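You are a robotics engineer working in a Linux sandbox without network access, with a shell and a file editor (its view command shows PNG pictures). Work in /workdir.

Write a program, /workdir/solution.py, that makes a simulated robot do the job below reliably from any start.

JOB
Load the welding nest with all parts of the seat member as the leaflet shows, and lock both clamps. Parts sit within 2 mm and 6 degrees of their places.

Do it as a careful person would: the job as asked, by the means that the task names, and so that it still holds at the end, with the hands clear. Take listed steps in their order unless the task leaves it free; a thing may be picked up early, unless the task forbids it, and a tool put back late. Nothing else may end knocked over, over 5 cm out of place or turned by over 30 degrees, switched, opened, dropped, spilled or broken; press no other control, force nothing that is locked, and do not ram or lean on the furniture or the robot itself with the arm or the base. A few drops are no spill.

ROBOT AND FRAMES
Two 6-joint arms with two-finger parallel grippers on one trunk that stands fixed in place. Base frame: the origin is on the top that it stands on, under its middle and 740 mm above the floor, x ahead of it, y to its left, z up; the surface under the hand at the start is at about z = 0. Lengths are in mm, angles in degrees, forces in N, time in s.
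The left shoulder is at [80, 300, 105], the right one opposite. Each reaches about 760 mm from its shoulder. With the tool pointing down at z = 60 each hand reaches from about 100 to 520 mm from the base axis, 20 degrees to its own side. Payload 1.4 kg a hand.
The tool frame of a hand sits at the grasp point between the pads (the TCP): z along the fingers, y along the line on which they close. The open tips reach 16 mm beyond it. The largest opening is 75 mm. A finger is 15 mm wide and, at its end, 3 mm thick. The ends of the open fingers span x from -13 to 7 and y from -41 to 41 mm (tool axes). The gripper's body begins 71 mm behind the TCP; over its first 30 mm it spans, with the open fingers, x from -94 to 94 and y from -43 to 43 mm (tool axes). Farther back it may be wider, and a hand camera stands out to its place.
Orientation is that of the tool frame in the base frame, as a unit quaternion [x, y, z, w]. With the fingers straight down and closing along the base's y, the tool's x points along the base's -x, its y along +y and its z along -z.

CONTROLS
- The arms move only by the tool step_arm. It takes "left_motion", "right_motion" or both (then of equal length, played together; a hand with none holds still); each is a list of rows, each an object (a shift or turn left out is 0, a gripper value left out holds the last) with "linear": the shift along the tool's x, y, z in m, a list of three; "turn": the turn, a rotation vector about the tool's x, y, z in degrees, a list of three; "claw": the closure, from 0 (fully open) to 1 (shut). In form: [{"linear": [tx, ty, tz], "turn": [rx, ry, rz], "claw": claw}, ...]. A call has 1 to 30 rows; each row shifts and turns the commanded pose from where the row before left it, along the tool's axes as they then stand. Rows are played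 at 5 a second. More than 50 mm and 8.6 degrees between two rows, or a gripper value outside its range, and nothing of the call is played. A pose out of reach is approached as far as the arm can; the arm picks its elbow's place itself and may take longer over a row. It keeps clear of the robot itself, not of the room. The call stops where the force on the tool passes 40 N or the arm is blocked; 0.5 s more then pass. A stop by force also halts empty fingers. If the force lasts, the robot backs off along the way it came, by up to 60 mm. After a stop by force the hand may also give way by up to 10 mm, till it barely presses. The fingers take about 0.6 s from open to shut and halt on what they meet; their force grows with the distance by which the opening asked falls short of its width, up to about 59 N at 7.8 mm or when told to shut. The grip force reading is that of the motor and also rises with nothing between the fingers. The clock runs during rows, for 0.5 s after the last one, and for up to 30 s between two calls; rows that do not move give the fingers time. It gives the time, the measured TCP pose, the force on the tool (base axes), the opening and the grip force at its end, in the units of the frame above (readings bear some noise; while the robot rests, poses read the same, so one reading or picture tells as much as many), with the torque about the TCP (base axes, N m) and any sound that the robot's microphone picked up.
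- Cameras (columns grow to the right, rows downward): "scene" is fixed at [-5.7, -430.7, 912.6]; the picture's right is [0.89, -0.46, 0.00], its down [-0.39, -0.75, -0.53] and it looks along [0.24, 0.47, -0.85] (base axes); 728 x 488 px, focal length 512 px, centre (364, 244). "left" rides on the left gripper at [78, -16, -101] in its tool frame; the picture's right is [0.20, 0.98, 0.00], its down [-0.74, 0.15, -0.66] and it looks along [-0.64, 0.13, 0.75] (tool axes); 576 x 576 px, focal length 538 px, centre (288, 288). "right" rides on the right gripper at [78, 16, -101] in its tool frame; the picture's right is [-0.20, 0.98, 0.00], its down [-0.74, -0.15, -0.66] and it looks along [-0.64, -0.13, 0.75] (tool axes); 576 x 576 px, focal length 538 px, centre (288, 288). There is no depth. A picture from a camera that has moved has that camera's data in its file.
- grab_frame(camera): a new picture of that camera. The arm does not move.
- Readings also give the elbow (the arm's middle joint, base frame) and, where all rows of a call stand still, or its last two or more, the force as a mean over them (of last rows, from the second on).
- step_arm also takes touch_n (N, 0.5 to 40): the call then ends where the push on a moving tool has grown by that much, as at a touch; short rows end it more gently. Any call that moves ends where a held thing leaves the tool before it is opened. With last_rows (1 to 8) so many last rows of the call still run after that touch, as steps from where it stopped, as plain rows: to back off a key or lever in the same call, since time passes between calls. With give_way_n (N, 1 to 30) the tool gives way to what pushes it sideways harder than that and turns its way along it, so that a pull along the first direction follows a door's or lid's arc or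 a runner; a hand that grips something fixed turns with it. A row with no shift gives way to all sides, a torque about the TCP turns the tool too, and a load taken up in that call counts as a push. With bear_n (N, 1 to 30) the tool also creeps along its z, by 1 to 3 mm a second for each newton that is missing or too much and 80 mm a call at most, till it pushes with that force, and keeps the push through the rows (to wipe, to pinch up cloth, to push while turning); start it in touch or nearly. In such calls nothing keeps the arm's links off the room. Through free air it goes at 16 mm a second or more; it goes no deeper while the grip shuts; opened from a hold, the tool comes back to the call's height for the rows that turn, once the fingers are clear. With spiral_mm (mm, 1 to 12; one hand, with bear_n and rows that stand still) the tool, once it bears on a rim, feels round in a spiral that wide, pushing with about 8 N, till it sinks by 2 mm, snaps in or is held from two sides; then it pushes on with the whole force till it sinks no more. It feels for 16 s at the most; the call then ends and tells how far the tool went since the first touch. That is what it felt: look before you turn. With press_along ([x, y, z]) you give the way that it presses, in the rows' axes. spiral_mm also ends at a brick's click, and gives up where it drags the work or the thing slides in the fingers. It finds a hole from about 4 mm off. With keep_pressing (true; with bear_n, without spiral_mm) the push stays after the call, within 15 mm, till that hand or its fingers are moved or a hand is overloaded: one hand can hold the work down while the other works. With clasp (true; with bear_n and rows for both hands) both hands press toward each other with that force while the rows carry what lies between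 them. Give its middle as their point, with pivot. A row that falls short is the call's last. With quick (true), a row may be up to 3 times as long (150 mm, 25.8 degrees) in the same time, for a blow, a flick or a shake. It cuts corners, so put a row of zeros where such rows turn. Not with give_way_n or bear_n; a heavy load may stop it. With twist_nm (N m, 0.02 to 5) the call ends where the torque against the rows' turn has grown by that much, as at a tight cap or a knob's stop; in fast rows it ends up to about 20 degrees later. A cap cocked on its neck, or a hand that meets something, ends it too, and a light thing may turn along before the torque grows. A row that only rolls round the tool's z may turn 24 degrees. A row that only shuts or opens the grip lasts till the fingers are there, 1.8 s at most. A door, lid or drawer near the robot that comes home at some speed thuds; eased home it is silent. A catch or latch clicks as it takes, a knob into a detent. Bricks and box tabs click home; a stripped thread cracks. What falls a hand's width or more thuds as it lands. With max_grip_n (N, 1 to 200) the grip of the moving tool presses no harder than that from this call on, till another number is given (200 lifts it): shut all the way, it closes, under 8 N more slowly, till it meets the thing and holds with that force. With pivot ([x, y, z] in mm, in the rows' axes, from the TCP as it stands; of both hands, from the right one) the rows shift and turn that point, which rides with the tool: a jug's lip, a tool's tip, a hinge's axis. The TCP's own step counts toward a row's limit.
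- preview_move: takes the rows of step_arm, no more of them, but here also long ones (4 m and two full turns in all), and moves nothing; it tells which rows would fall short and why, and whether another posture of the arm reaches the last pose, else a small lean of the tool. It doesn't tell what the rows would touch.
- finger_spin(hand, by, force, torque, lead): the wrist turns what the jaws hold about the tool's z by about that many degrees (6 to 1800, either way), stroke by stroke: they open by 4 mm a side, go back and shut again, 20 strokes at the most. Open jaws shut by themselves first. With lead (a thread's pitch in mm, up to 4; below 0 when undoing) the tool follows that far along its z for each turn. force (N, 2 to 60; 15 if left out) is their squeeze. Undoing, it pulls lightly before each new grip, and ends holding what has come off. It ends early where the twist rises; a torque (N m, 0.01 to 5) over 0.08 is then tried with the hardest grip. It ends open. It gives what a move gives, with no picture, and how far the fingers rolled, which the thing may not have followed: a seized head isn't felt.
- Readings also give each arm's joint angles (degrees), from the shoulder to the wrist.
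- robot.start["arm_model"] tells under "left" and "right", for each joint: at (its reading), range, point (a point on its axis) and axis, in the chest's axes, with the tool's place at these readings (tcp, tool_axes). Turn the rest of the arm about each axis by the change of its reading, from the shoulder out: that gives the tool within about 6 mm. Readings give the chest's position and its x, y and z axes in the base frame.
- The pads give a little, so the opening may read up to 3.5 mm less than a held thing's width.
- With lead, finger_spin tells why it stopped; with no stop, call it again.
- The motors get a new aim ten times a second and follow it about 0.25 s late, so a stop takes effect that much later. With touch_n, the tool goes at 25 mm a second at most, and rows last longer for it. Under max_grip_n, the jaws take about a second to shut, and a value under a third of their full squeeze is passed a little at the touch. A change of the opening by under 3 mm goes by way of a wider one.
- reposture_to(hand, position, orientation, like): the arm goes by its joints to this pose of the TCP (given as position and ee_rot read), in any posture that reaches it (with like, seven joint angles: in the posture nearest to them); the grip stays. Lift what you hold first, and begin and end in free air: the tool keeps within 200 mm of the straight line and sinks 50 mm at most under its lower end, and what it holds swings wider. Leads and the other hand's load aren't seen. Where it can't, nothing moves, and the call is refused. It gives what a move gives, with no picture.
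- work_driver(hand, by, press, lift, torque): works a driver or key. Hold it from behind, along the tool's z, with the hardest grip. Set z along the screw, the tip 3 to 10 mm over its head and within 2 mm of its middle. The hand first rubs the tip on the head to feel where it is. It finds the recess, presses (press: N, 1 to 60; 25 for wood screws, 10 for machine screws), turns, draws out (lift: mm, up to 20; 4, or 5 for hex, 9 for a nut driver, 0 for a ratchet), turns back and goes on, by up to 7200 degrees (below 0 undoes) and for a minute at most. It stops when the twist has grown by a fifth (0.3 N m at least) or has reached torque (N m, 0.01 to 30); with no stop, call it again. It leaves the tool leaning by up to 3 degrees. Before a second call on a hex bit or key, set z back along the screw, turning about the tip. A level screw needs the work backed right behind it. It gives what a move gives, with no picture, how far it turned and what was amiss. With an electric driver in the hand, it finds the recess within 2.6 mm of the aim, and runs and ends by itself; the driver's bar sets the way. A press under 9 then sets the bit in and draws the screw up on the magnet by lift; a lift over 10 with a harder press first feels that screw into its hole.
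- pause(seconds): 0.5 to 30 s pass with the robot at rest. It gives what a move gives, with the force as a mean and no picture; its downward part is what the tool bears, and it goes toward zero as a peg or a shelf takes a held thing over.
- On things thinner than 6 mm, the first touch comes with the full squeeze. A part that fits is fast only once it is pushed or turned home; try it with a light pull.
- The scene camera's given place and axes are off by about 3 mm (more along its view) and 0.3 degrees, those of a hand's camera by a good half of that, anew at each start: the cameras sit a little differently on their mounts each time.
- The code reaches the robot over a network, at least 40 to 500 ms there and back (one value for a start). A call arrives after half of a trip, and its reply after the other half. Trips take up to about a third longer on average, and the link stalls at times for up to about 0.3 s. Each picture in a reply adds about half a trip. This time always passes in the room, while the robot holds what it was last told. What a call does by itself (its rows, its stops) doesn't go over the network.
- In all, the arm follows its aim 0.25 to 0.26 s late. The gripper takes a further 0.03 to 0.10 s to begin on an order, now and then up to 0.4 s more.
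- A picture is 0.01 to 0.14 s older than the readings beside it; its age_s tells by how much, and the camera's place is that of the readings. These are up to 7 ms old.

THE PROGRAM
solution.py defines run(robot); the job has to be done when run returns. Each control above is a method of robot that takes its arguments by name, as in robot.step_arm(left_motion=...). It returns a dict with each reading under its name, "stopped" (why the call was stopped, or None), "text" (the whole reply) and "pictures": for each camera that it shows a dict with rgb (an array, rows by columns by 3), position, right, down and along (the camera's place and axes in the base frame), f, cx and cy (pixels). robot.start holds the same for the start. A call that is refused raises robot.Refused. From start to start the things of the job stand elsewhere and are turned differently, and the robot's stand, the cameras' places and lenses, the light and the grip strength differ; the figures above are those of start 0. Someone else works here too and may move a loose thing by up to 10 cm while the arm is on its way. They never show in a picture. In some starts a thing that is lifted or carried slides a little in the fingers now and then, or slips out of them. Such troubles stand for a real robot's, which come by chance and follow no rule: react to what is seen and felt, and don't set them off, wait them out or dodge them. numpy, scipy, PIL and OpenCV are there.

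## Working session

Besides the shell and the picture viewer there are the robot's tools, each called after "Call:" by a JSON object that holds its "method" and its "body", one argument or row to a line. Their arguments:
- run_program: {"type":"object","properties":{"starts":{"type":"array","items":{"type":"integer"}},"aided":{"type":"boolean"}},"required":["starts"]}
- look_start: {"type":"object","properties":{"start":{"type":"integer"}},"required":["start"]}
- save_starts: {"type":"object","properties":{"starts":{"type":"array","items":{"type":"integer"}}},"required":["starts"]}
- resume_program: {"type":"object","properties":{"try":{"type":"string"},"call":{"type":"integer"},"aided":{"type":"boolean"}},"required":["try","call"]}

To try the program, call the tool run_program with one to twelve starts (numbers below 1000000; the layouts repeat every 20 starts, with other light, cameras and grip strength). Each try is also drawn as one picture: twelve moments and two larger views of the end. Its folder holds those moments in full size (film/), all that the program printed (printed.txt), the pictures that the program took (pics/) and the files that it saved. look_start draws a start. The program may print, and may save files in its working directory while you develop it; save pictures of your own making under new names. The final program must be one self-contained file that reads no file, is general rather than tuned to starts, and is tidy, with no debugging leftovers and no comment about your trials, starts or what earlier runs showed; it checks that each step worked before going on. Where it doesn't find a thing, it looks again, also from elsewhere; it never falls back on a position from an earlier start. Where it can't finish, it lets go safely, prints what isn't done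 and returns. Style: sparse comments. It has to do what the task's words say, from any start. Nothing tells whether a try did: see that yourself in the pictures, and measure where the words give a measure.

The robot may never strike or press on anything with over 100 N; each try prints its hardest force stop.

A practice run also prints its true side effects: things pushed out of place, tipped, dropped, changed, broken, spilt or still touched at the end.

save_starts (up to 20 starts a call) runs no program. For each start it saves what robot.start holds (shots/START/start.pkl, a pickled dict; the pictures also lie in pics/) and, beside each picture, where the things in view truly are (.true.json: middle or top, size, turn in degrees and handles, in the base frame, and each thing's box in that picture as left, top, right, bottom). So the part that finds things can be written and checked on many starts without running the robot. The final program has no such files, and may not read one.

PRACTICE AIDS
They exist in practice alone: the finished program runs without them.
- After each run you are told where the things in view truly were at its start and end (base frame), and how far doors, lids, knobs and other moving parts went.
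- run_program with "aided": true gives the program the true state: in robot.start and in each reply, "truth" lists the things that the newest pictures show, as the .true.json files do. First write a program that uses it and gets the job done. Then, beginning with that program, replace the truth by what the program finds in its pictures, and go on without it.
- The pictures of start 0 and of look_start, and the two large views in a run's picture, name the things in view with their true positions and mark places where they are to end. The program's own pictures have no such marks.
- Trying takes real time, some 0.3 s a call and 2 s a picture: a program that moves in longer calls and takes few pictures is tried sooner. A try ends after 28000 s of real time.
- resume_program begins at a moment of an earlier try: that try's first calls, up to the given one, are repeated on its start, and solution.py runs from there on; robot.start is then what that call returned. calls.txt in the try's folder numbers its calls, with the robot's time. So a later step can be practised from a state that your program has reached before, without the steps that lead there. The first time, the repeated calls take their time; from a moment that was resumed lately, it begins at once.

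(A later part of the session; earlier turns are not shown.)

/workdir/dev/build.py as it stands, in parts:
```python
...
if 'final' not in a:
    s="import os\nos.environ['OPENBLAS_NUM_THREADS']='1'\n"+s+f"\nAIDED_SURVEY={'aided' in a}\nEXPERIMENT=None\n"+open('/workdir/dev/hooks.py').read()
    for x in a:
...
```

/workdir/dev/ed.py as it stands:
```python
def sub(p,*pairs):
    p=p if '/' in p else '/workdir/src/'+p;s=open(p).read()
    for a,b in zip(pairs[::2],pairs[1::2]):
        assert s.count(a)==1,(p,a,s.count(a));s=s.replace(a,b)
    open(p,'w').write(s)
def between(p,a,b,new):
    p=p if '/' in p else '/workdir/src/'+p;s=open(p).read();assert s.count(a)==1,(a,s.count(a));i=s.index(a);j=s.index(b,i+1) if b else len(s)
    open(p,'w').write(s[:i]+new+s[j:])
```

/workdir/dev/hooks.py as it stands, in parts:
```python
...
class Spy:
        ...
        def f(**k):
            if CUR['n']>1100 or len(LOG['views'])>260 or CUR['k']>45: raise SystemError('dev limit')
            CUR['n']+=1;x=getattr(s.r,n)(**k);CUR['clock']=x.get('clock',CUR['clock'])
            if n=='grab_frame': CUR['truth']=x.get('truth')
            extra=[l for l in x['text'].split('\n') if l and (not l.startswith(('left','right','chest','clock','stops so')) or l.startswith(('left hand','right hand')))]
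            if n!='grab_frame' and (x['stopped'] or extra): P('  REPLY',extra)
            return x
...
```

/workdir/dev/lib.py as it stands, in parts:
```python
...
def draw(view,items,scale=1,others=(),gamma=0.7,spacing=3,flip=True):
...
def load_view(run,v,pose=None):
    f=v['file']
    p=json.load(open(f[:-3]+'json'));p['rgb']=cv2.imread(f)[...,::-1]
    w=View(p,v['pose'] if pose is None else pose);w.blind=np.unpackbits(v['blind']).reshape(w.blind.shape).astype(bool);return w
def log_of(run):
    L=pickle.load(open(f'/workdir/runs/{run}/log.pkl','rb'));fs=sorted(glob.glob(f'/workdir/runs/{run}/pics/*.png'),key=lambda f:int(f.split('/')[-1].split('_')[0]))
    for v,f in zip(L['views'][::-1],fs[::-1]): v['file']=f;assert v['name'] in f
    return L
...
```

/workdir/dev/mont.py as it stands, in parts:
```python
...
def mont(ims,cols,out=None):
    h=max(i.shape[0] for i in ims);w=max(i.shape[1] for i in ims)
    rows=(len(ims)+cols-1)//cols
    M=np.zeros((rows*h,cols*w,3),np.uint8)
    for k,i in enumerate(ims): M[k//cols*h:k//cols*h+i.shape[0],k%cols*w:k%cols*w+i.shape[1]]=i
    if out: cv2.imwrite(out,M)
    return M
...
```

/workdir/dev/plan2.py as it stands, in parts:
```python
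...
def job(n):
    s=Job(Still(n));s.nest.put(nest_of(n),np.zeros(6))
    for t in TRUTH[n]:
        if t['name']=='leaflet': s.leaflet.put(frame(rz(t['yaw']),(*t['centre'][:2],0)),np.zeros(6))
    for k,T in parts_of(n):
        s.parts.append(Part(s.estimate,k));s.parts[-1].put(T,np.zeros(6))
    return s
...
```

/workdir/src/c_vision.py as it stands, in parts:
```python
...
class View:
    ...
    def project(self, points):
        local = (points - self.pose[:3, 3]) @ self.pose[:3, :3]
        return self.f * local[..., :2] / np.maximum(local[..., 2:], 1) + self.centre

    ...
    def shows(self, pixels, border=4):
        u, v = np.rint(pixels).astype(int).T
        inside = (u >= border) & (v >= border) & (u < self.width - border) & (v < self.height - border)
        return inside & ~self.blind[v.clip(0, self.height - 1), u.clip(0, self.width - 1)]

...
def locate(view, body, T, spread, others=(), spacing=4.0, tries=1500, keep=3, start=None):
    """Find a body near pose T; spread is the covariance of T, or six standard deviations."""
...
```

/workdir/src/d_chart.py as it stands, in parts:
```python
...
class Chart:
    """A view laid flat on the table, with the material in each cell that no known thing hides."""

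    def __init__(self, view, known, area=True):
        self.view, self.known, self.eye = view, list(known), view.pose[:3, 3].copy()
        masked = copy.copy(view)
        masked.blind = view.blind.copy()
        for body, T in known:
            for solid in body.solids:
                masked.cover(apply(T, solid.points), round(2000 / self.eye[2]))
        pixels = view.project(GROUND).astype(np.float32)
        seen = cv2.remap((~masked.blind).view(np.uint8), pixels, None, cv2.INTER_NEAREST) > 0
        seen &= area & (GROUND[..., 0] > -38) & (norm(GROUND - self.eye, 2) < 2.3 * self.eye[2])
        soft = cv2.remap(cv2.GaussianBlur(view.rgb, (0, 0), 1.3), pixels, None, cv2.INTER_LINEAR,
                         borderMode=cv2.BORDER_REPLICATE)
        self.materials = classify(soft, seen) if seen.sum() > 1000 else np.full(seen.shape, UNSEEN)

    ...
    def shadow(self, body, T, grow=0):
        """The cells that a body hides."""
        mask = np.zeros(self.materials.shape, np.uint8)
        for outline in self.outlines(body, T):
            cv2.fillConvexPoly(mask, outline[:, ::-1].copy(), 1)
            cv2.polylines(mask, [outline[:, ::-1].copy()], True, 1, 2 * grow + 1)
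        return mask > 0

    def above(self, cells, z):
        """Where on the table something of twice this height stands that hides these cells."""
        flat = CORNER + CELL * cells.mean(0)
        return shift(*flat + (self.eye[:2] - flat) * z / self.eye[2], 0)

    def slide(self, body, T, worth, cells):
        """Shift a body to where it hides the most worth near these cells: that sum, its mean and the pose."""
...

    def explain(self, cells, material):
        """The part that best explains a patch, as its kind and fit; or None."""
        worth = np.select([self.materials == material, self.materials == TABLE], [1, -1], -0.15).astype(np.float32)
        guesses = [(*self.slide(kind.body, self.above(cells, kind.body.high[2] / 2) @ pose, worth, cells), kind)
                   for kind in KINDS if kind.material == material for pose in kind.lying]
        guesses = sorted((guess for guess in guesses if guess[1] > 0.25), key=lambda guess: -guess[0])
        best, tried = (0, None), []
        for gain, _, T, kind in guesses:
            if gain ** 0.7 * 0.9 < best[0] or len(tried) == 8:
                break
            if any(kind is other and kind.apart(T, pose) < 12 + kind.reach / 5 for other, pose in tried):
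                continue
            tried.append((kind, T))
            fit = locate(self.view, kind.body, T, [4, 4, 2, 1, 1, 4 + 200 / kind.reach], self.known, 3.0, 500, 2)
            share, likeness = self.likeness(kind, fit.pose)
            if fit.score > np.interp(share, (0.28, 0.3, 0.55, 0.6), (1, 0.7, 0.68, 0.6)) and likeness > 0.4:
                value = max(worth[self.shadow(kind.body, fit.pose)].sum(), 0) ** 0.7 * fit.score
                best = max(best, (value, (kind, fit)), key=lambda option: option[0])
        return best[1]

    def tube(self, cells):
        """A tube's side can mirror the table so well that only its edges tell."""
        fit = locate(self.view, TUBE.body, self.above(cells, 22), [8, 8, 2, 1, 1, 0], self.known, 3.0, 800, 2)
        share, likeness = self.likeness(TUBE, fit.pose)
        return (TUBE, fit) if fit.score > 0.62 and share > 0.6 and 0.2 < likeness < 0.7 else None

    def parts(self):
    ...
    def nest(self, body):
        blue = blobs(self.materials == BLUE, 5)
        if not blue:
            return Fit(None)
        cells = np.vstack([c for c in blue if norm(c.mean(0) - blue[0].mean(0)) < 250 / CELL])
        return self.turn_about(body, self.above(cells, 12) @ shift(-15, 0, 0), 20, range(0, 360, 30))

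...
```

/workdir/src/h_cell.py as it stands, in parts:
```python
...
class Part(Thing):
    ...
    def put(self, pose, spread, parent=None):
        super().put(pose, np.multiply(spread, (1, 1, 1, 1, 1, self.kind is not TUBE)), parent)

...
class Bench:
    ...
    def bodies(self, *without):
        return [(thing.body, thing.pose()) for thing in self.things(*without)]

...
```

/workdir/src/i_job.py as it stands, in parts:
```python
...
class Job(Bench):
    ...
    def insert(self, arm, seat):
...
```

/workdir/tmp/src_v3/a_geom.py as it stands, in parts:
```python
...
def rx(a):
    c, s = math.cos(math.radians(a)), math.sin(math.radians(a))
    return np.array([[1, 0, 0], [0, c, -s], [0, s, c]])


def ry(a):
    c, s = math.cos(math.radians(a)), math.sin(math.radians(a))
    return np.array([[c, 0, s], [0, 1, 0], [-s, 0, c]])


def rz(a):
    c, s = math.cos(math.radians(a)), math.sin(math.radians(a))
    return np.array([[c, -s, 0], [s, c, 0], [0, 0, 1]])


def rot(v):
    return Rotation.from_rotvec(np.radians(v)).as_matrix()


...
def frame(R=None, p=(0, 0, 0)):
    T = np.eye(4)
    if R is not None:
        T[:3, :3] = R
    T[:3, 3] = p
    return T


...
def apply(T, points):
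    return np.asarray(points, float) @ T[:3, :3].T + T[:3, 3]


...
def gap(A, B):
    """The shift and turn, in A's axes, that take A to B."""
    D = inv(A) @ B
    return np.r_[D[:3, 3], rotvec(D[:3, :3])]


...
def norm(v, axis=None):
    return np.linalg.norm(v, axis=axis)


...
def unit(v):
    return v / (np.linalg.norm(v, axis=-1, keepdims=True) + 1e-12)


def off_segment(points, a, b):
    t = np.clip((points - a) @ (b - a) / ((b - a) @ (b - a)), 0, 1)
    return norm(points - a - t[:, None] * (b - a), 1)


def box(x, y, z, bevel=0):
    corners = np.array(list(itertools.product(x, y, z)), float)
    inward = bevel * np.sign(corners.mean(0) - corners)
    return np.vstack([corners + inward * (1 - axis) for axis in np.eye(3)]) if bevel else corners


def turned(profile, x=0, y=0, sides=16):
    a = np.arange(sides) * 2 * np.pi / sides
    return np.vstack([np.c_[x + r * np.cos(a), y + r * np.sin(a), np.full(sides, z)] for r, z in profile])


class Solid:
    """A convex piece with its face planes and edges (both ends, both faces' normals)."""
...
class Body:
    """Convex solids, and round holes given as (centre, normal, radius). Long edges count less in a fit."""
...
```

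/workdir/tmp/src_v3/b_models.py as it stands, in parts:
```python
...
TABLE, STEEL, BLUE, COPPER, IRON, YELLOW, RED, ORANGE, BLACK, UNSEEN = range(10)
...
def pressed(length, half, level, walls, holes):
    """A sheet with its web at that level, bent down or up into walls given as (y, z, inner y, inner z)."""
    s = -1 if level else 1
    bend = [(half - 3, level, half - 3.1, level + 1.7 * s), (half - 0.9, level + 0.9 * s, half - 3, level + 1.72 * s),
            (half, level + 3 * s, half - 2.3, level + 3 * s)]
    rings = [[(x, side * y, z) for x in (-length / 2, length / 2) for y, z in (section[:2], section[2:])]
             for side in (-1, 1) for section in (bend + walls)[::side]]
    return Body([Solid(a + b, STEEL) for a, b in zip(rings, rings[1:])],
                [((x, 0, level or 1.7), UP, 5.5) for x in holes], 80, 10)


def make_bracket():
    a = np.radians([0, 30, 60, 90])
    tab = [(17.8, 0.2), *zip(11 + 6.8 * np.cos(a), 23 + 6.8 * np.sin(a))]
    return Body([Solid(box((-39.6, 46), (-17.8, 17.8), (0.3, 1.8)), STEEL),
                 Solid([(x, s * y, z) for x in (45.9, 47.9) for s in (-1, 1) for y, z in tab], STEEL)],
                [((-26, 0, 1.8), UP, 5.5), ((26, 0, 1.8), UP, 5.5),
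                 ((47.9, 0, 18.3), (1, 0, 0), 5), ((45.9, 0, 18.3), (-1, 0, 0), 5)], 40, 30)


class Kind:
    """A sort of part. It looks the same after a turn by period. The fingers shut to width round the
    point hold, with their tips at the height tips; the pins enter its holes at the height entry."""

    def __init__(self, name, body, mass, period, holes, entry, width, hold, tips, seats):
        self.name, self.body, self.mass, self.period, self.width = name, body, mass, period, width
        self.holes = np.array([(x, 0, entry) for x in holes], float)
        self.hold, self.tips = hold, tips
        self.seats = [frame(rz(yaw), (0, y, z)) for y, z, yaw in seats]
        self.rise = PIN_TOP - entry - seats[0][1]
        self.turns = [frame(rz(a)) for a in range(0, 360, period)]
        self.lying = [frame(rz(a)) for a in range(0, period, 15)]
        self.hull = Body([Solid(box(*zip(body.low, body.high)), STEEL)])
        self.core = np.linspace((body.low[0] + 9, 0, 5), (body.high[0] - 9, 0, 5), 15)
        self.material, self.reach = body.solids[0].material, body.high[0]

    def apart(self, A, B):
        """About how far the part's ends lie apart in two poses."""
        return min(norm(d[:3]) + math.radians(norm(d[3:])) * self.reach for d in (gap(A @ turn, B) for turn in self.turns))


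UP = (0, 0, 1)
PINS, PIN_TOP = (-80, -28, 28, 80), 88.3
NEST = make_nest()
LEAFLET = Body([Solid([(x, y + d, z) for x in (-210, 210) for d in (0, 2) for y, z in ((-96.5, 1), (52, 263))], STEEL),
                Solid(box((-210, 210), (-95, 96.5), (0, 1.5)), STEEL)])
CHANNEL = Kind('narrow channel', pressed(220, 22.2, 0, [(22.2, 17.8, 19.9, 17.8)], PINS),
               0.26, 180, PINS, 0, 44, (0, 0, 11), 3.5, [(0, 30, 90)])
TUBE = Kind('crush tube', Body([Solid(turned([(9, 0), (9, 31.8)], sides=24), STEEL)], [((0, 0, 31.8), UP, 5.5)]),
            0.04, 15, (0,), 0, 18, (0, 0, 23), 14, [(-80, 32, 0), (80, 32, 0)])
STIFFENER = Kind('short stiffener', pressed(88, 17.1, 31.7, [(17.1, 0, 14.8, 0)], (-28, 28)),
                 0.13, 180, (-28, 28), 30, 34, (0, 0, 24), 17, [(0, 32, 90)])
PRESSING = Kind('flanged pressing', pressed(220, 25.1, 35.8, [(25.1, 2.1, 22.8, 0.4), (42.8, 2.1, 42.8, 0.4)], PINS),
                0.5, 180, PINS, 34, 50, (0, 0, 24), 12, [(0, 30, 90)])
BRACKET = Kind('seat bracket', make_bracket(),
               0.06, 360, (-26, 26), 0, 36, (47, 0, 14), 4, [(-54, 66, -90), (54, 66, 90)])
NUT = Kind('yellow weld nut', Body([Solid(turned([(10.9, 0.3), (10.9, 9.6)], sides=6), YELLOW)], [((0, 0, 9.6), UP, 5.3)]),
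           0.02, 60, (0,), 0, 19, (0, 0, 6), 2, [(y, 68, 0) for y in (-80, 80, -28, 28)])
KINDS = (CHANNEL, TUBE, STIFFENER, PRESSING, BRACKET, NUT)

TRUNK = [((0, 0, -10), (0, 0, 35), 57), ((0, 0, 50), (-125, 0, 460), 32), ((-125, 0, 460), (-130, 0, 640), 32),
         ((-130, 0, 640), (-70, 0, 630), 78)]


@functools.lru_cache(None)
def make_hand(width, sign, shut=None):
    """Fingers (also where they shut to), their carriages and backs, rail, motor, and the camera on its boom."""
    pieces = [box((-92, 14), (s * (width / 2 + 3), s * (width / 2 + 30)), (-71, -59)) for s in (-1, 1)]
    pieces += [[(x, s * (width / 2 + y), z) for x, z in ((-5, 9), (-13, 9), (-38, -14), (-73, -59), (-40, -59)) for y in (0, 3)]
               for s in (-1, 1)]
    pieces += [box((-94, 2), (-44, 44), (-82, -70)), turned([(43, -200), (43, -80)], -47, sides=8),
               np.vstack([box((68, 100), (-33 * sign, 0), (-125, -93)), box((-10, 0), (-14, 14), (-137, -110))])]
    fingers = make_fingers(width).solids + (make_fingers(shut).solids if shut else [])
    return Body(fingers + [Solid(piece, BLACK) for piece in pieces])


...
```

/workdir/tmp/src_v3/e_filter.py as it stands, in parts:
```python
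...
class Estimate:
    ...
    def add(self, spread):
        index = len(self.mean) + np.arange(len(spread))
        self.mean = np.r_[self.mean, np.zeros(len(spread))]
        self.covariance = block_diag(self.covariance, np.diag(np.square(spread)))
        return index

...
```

View /workdir/tmp/m.png

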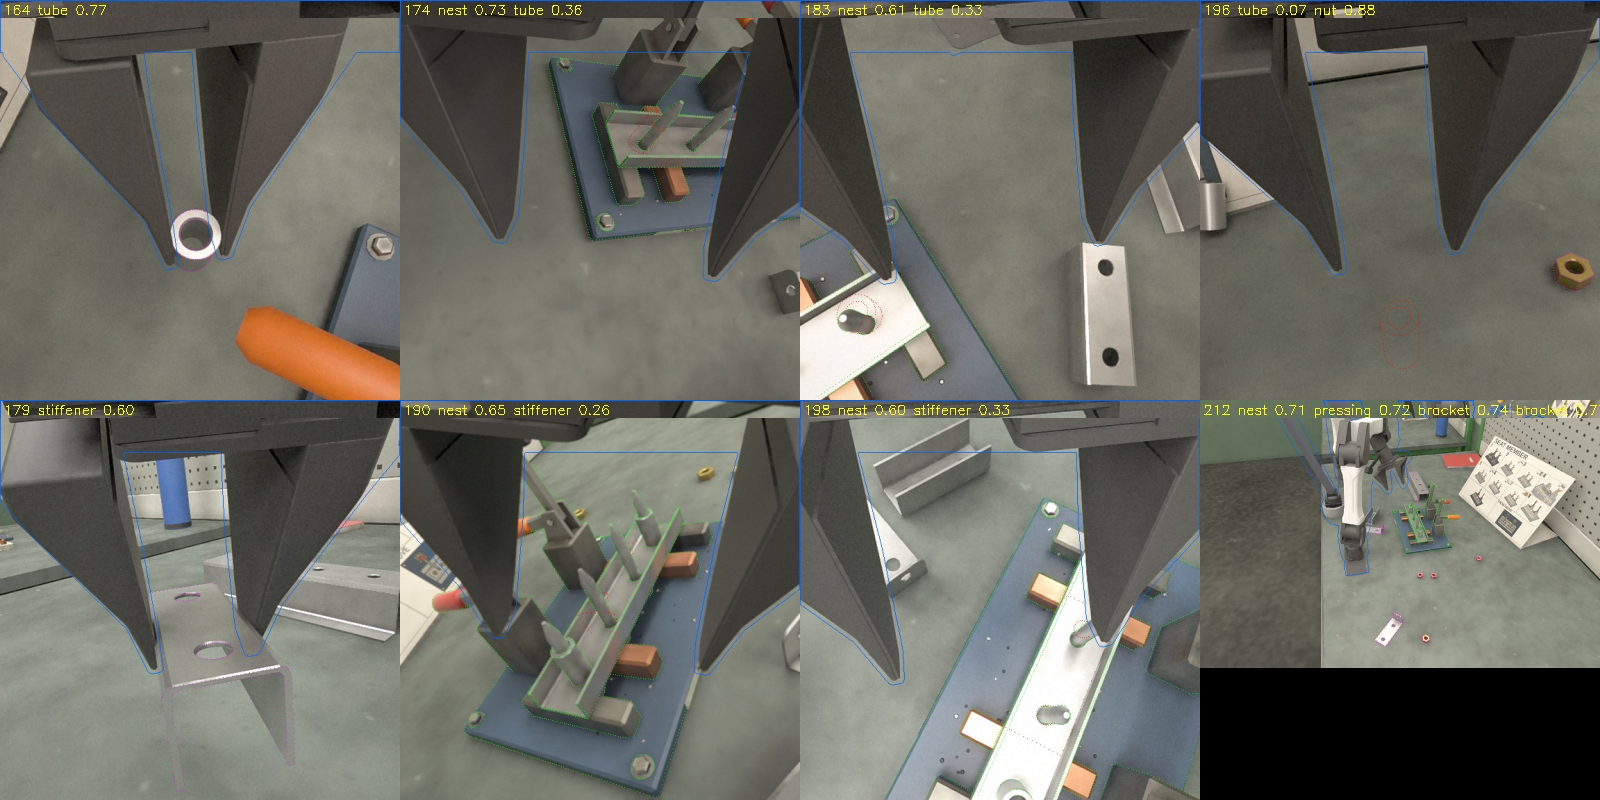

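```bash
cd /workdir; cp -r src tmp/src_v4; cat dev/ed.py dev/data.py dev/build.py; python3 - <<'E'
import sys;sys.path.insert(0,'/workdir/dev');from ed import *
sub('a_geom.py','''def off_segment(''','''def swivel(a, b):
    """The rotation vector of the shortest turn from one direction to another."""
    axis = np.cross(np.add(a, (0, 1e-6, 0)), b)
    return unit(axis) * math.degrees(math.atan2(norm(axis), np.dot(a, b)))


def off_segment(''')
between('b_models.py','class Kind:','UP = (0, 0, 1)','''class Kind:
    """A sort of part. It looks the same after a turn by period. The fingers shut to width round the
    point hold, with their tips at the height tips; the pins enter its holes at the height entry.

    A rest is a way to lie on the table: the part's direction that points up, the regrasps that right it,
    and the tilt from which it settles so. A pinch is a point, axis and width to take a tumbled part by."""

    def __init__(self, name, body, mass, period, holes, entry, width, hold, tips, seats, rests, pinches):
        self.name, self.body, self.mass, self.period, self.width = name, body, mass, period, width
        self.holes = np.array([(x, 0, entry) for x in holes], float)
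        self.hold, self.tips, self.pinches = hold, tips, pinches
        self.seats = [frame(rz(yaw), (0, y, z)) for y, z, yaw in seats]
        self.rise = PIN_TOP - entry - seats[0][1]
        self.turns = [frame(rz(a)) for a in range(0, 360, period)]
        self.hull = Body([Solid(box(*zip(body.low, body.high)), STEEL)])
        self.core = np.linspace((body.low[0] + 9, 0, 5), (body.high[0] - 9, 0, 5), 15)
        self.material, self.reach, self.middle = body.solids[0].material, body.high[0], (0, 0, body.high[2] / 2)
        self.rests = [(apply(turn, top), regrasps, tilt) for top, regrasps, tilt in rests
                      for turn in self.turns[:1 if abs(top[2]) == 1 else None]]
        self.lying = [frame(rz(a)) for a in range(0, period, 15)]
        tops = [top for top, regrasps, _ in rests if regrasps] + [ry(30) @ UP, ry(60) @ UP] * (period < 180)
        self.tumbled = [self.grounded(rz(a) @ rot(swivel(top, UP))) for top in tops for a in range(0, 360, 15)]

    def apart(self, A, B):
        """About how far the part's ends lie apart in two poses."""
        return min(norm(d[:3]) + math.radians(norm(d[3:])) * self.reach for d in (gap(A @ turn, B) for turn in self.turns))

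    def grounded(self, R, place=(0, 0)):
        return frame(R, (*place - (R @ self.middle)[:2], -(self.body.points @ R[2]).min()))

    def resting(self, T):
        """The nearest pose in which the part rests on the table, and by what tilt T is off it."""
        turn = min((swivel(T[:3, :3] @ top, UP) for top, _, _ in self.rests), key=norm)
        R = rot(turn) @ T[:3, :3]
        reversible = self.period < 180 and R[2, 2] < -0.9
        return self.grounded(R @ rx(180 * reversible), apply(T, self.middle)[:2]), norm(turn)


''')
between('b_models.py','CHANNEL = Kind(','KINDS = (','''CHANNEL = Kind('narrow channel', pressed(220, 22.2, 0, [(22.2, 17.8, 19.9, 17.8)], PINS),
               0.26, 180, PINS, 0, 44, (0, 0, 11), 3.5, [(0, 30, 90)],
               rests=[(UP, 0, 65), (ACROSS, 1, 0), (-UP, 2, 30)],
               pinches=[((x, 0, 9), ACROSS, 44) for x in (0, 45, -45, 98, -98)] + [((0, y, 9), UP, 18) for y in (-20, 20)])
TUBE = Kind('crush tube', Body([Solid(turned([(9, 0), (9, 31.8)], sides=24), STEEL)],
                               [((0, 0, 31.8), UP, 5.5), ((0, 0, 0), -UP, 5.5)]),
            0.04, 15, (0,), 0, 18, (0, 0, 23), 14, [(-80, 32, 0), (80, 32, 0)],
            rests=[(UP, 0, 8), (-UP, 0, 8), (ALONG, 1, 30)],
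            pinches=[((0, 0, z), rz(a) @ ACROSS, 18) for z in (10, 16, 22) for a in range(0, 180, 15)])
STIFFENER = Kind('short stiffener', pressed(88, 17.1, 31.7, [(17.1, 0, 14.8, 0)], (-28, 28)),
                 0.13, 180, (-28, 28), 30, 34, (0, 0, 24), 17, [(0, 32, 90)],
                 rests=[(UP, 0, 30), (ALONG, 1, 6), (ACROSS, 2, 20), (-UP, 2, 30)],
                 pinches=[((x, y, 16), axis, width) for x in (0, 30, -30)
                          for y, axis, width in ((0, ACROSS, 34), (15, UP, 32), (-15, UP, 32))])
PRESSING = Kind('flanged pressing', pressed(220, 25.1, 35.8, [(25.1, 2.1, 22.8, 0.4), (42.8, 2.1, 42.8, 0.4)], PINS),
                0.5, 180, PINS, 34, 50, (0, 0, 24), 12, [(0, 30, 90)],
                rests=[(UP, 0, 45), (-UP, 2, 20)],
                pinches=[((x, 0, 22), ACROSS, 50) for x in (0, 45, -45)])
BRACKET = Kind('seat bracket', make_bracket(),
               0.06, 360, (-26, 26), 0, 36, (47, 0, 14), 4, [(-54, 66, -90), (54, 66, 90)],
               rests=[(UP, 0, 60), (ACROSS, 1, 5), (-ACROSS, 1, 5), (-ALONG, 1, 4), (ry(162) @ UP, 1, 20)],
               pinches=[((x, 0, z), ACROSS, 36) for x, z in ((44, 4), (10, 1), (-28, 1))]
               + [((x, y, 1), UP, 2) for x, y in ((10, 8), (10, -8), (-28, 0))] + [((47, y, 18), ALONG, 2) for y in (0, 8, -8)])
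NUT = Kind('yellow weld nut', Body([Solid(turned([(10.9, 0.3), (10.9, 9.6)], sides=6), YELLOW)],
                                   [((0, 0, 9.6), UP, 5.3), ((0, 0, 0.3), -UP, 5.3)]),
           0.02, 60, (0,), 0, 19, (0, 0, 11), 2, [(y, 68, 0) for y in (-80, 80, -28, 28)],
           rests=[(UP, 0, 40), (-UP, 0, 40), (ACROSS, 1, 0)],
           pinches=[((0, 0, 5), rz(a) @ ACROSS, 22 if a % 60 else 19) for a in range(0, 180, 30)] + [((0, 0, 5), UP, 9)])
''')
sub('b_models.py','UP = (0, 0, 1)','ALONG, ACROSS, UP = np.eye(3)',
'''[((x, 0, level or 1.7), UP, 5.5) for x in holes], 80, 10)''','''[((x, 0, level + 0.85 * (s + k)), k * UP, 5.5) for x in holes for k in (-1, 1)], 80, 10)''',
'''                [((-26, 0, 1.8), UP, 5.5), ((26, 0, 1.8), UP, 5.5),
                 ((47.9, 0, 18.3), (1, 0, 0), 5), ((45.9, 0, 18.3), (-1, 0, 0), 5)], 40, 30)''',
'''                [((x, 0, 1.05 + 0.75 * k), k * UP, 5.5) for x in (-26, 26) for k in (-1, 1)]
                + [((46.9 + k, 0, 18.3), k * ALONG, 5) for k in (-1, 1)], 40, 30)''')
E
grep -n "UP = \|ALONG, ACROSS" src/b_models.py
```

```text
def sub(p,*pairs):
    p=p if '/' in p else '/workdir/src/'+p;s=open(p).read()
    for a,b in zip(pairs[::2],pairs[1::2]):
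        assert s.count(a)==1,(p,a,s.count(a));s=s.replace(a,b)
    open(p,'w').write(s)
def between(p,a,b,new):
    p=p if '/' in p else '/workdir/src/'+p;s=open(p).read();assert s.count(a)==1,(a,s.count(a));i=s.index(a);j=s.index(b,i+1) if b else len(s)
    open(p,'w').write(s[:i]+new+s[j:])
from lib import *
TRUTH=pickle.load(open('/workdir/tmp/truth.pkl','rb'))
for n,c,y in((6,(686,97),-94),(10,(577,-146),-102)): TRUTH[n].append(dict(name='leaflet',centre=[*c,133],yaw=y))
def nest_of(n): return shift(*np.array([t for t in TRUTH[n%20] if t['name']=='red nest clamp'][0]['pivot'])-[72,54,93])
def parts_of(n): return [(k,true_pose(t,k)) for k in KINDS for t in TRUTH[n%20] if t['name']==k.name]
class Still:
    class Refused(Exception): pass
    def __init__(s,n): s.start=pickle.load(open(f'/workdir/shots/{n}/start.pkl','rb'))
    def grab_frame(s,camera): return s.start
import glob,sys
s='\n\n'.join(open(f).read() for f in sorted(glob.glob('/workdir/src/*.py')))
a=sys.argv[1:]
if 'final' not in a:
    s="import os\nos.environ['OPENBLAS_NUM_THREADS']='1'\n"+s+f"\nAIDED_SURVEY={'aided' in a}\nEXPERIMENT=None\n"+open('/workdir/dev/hooks.py').read()
    for x in a:
        if x.endswith('.py'): s+='\n'+open(x).read()
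compile(s,'solution.py','exec');open('/workdir/solution.py','w').write(s);print(len(s.split('\n')),'lines')
103:ALONG, ACROSS, UP = np.eye(3)
```

```bash
cd /workdir; python3 - <<'E'
import sys;sys.path.insert(0,'/workdir/dev');from ed import *
sub('b_models.py','-(self.body.points @ R[2]).min()))','-(self.body.points @ R[2]).min(initial=0)))')
# ---- chart
sub('d_chart.py','''    def __init__(self, view, known, area=True):
        self.view, self.known, self.eye = view, list(known), view.pose[:3, 3].copy()
''','''    def __init__(self, view, known, area=True, fallen=()):
        self.view, self.known, self.eye, self.fallen = view, list(known), view.pose[:3, 3].copy(), fallen
''')
between('d_chart.py','    def explain(','    def tube(','''    def fit(self, kind, T):
        """Fit a part that lies on the table about so. One that has fallen may also lean on something."""
        axes = block_diag(T[:3, :3], T[:3, :3])
        fits = [locate(self.view, kind.body, T, axes.T * np.square([4, 4, lift, tilt, tilt, 4 + 200 / kind.reach]) @ axes,
                       self.known, 3.0, tries, 2)
                for lift, tilt, tries in ((2, 1, 500), (4, 10, 3000))[:1 + (kind in self.fallen)]]
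        return fits[-1] if fits[-1].score > fits[0].score + 0.06 else fits[0]

    def explain(self, cells, material):
        """The part that best explains a patch, as its kind and fit; or None."""
        worth = np.select([self.materials == material, self.materials == TABLE], [1, -1], -0.15).astype(np.float32)
        guesses = [(*self.slide(kind.body, self.above(cells, kind.body.high[2] / 2) @ pose, worth, cells), kind)
                   for kind in KINDS if kind.material == material
                   for pose in kind.lying + kind.tumbled * (kind in self.fallen)]
        guesses = sorted((guess for guess in guesses if guess[1] > 0.25), key=lambda guess: -guess[0])
        best, tried = (0, None), []
        for gain, _, T, kind in guesses:
            if gain ** 0.7 * 0.9 < best[0] or len(tried) == 8 + 8 * len(self.fallen):
                break
            if any(kind is other and kind.apart(T, pose) < 12 + kind.reach / 5 and T[2, :3] @ pose[2, :3] > 0.95
                   for other, pose in tried):
                continue
            tried.append((kind, T))
            fit = self.fit(kind, T)
            share, likeness = self.likeness(kind, fit.pose)
            if fit.score > np.interp(share, (0.28, 0.3, 0.55, 0.6), (1, 0.7, 0.68, 0.6)) and likeness > 0.4:
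                value = max(worth[self.shadow(kind.body, fit.pose)].sum(), 0) ** 0.7 * fit.score
                best = max(best, (value, (kind, fit)), key=lambda option: option[0])
        return best[1]

''')
E
cat > dev/t5.py <<'E'
"""t5.py kinds run:n ... ; detections with tumbled kinds"""
from plan2 import *
ims=[];fallen=[KIND[k] for k in sys.argv[1].split(',')]
for a in sys.argv[2:]:
    run,n=a.split(':');run=run.replace('_','_start');L=log_of(run);lay=int(run.split('start')[1])%20
    s=job(lay);s.parts=[];s.nest.put(L['nest'],np.zeros(6));lo,hi=map(int,(n.split('-')*2)[:2])
    for v in L['views']:
        if not lo<=v['n']<=hi: continue
        view=load_view(run,v);t=time.time()
        tr=[t for t in v['truth'] if t['name']==fallen[0].name and t['tilt']>5]
        if not tr: continue
        c=np.array(tr[0]['centre']);px=view.project(c)
        if not view.shows(px[None])[0] or (c-view.pose[:3,3])@view.pose[:3,2]<10: continue
        F=Chart(view,s.bodies(),True,fallen).parts()
        print(v['n'],v['name'],f'{time.time()-t:.1f}s slant {norm(c-view.pose[:3,3])/view.pose[2,3]:.1f}',c,tr[0]['tilt'],[(k.name.split()[-1],apply(f.pose,k.middle).round(),round(np.degrees(np.arccos(f.pose[2,2]))),round(f.score,2)) for k,f in F if k in fallen or norm(f.pose[:3,3]-c)<40])
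        im=draw(view,[(k.body,f.pose) for k,f in F],spacing=2,flip=False);r=int(view.f*(fallen[0].reach+35)/norm(c-view.pose[:3,3]))
        ims.append(cv2.resize(cv2.getRectSubPix(im,(2*r,2*r),tuple(px)),(240,240),interpolation=cv2.INTER_CUBIC));cv2.putText(ims[-1],str(v['n']),(3,14),0,.45,(0,255,255),1)
mont(ims,6,'tmp/m.png')
E
python3 dev/t5.py stiffener 025_19:190-300; cp tmp/m.png tmp/m1.png;  python3 dev/t5.py tube 025_11:174-300; python3 -c "
import cv2,numpy as np;cv2.imwrite('tmp/m.png',np.vstack([cv2.imread('tmp/m1.png')[:480],cv2.imread('tmp/m.png')[:480]]))"
```

```text
198 right 2.8s slant 1.2 [155. -88.  16.] 180 [('stiffener', array([151., -91.,  16.]), 179, 0.79)]
212 scene 1.4s slant 1.7 [155. -88.  16.] 180 [('stiffener', array([ 132., -645.,   18.]), 158, 0.77)]
218 scene 1.6s slant 1.7 [155. -88.  16.] 180 [('stiffener', array([ 148., -109.,   32.]), 168, 0.67), ('stiffener', array([ 132., -645.,   18.]), 157, 0.8)]
223 right 0.8s slant 1.1 [155. -88.  16.] 180 [('stiffener', array([152., -91.,  16.]), 179, 0.84)]
228 left 1.5s slant 1.5 [155. -88.  16.] 180 []
232 scene 1.9s slant 1.7 [155. -88.  16.] 180 [('stiffener', array([ 131., -648.,   23.]), 69, 0.82)]
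238 left 1.7s slant 1.3 [155. -88.  16.] 180 [('stiffener', array([155., -91.,  17.]), 179, 0.75)]
254 scene 1.9s slant 1.7 [155. -88.  16.] 180 []
259 right 1.5s slant 1.0 [155. -88.  16.] 180 [('stiffener', array([152., -89.,  17.]), 179, 0.79)]
283 scene 1.9s slant 1.7 [155. -88.  16.] 180 [('stiffener', array([ 150., -114.,   33.]), 175, 0.66), ('stiffener', array([ 130., -649.,   25.]), 64, 0.79)]
286 left 2.0s slant 1.2 [155. -88.  16.] 180 [('stiffener', array([153., -88.,  17.]), 180, 0.72)]
189 left 0.5s slant 2.3 [ 584. -162.   18.] 37 []
196 right 0.3s slant 1.6 [ 584. -162.   18.] 37 []
197 scene 6.4s slant 1.4 [ 584. -162.   18.] 37 [('tube', array([232., 783.,   8.]), 91, 0.63), ('tube', array([464., 125.,   3.]), 109, 0.83), ('tube', array([ 595., -754.,   19.]), 30, 0.7), ('tube', array([ 219., -782.,    9.]), 79, 0.7)]
203 scene 4.4s slant 1.4 [ 584. -162.   18.] 37 []
212 right 1.8s slant 1.6 [ 584. -162.   18.] 37 []
218 scene 8.1s slant 1.4 [ 584. -162.   18.] 37 [('tube', array([401., 131.,  17.]), 28, 0.65), ('tube', array([ 156., -839.,    7.]), 90, 0.65)]
232 scene 7.6s slant 1.4 [ 584. -162.   18.] 37 [('tube', array([ 156., -838.,    9.]), 90, 0.61)]
236 scene 6.7s slant 1.4 [ 584. -162.   18.] 37 [('tube', array([ 154., -826.,   17.]), 60, 0.64), ('tube', array([445., 173.,   9.]), 90, 0.66)]
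244 scene 10.8s slant 1.4 [ 584. -162.   18.] 37 [('tube', array([363., 643.,  17.]), 60, 0.65), ('tube', array([461., 126.,   5.]), 109, 0.73), ('tube', array([ 226., -779.,   12.]), 90, 0.62), ('tube', array([  79., -426.,   16.]), 60, 0.62)]
247 right 1.4s slant 1.3 [ 584. -162.   18.] 37 []
256 scene 9.3s slant 1.4 [ 584. -162.   18.] 37 [('tube', array([427., 139.,  17.]), 76, 0.72), ('tube', array([ 157., -827.,   16.]), 60, 0.64)]
272 scene 11.2s slant 1.4 [ 584. -162.   18.] 37 [('tube', array([ 544., -273.,   16.]), 60, 0.7), ('tube', array([ 478., -222.,   15.]), 60, 0.76), ('tube', array([346., 655.,  17.]), 66, 0.83), ('tube', array([450., 141.,  16.]), 66, 0.81), ('tube', array([ 235., -782.,    9.]), 89, 0.67), ('tube', array([ 515., -245.,   17.]), 62, 0.84), ('tube', array([  79., -425.,   15.]), 60, 0.74)]
284 scene 6.1s slant 1.4 [ 584. -162.   18.] 37 []
```

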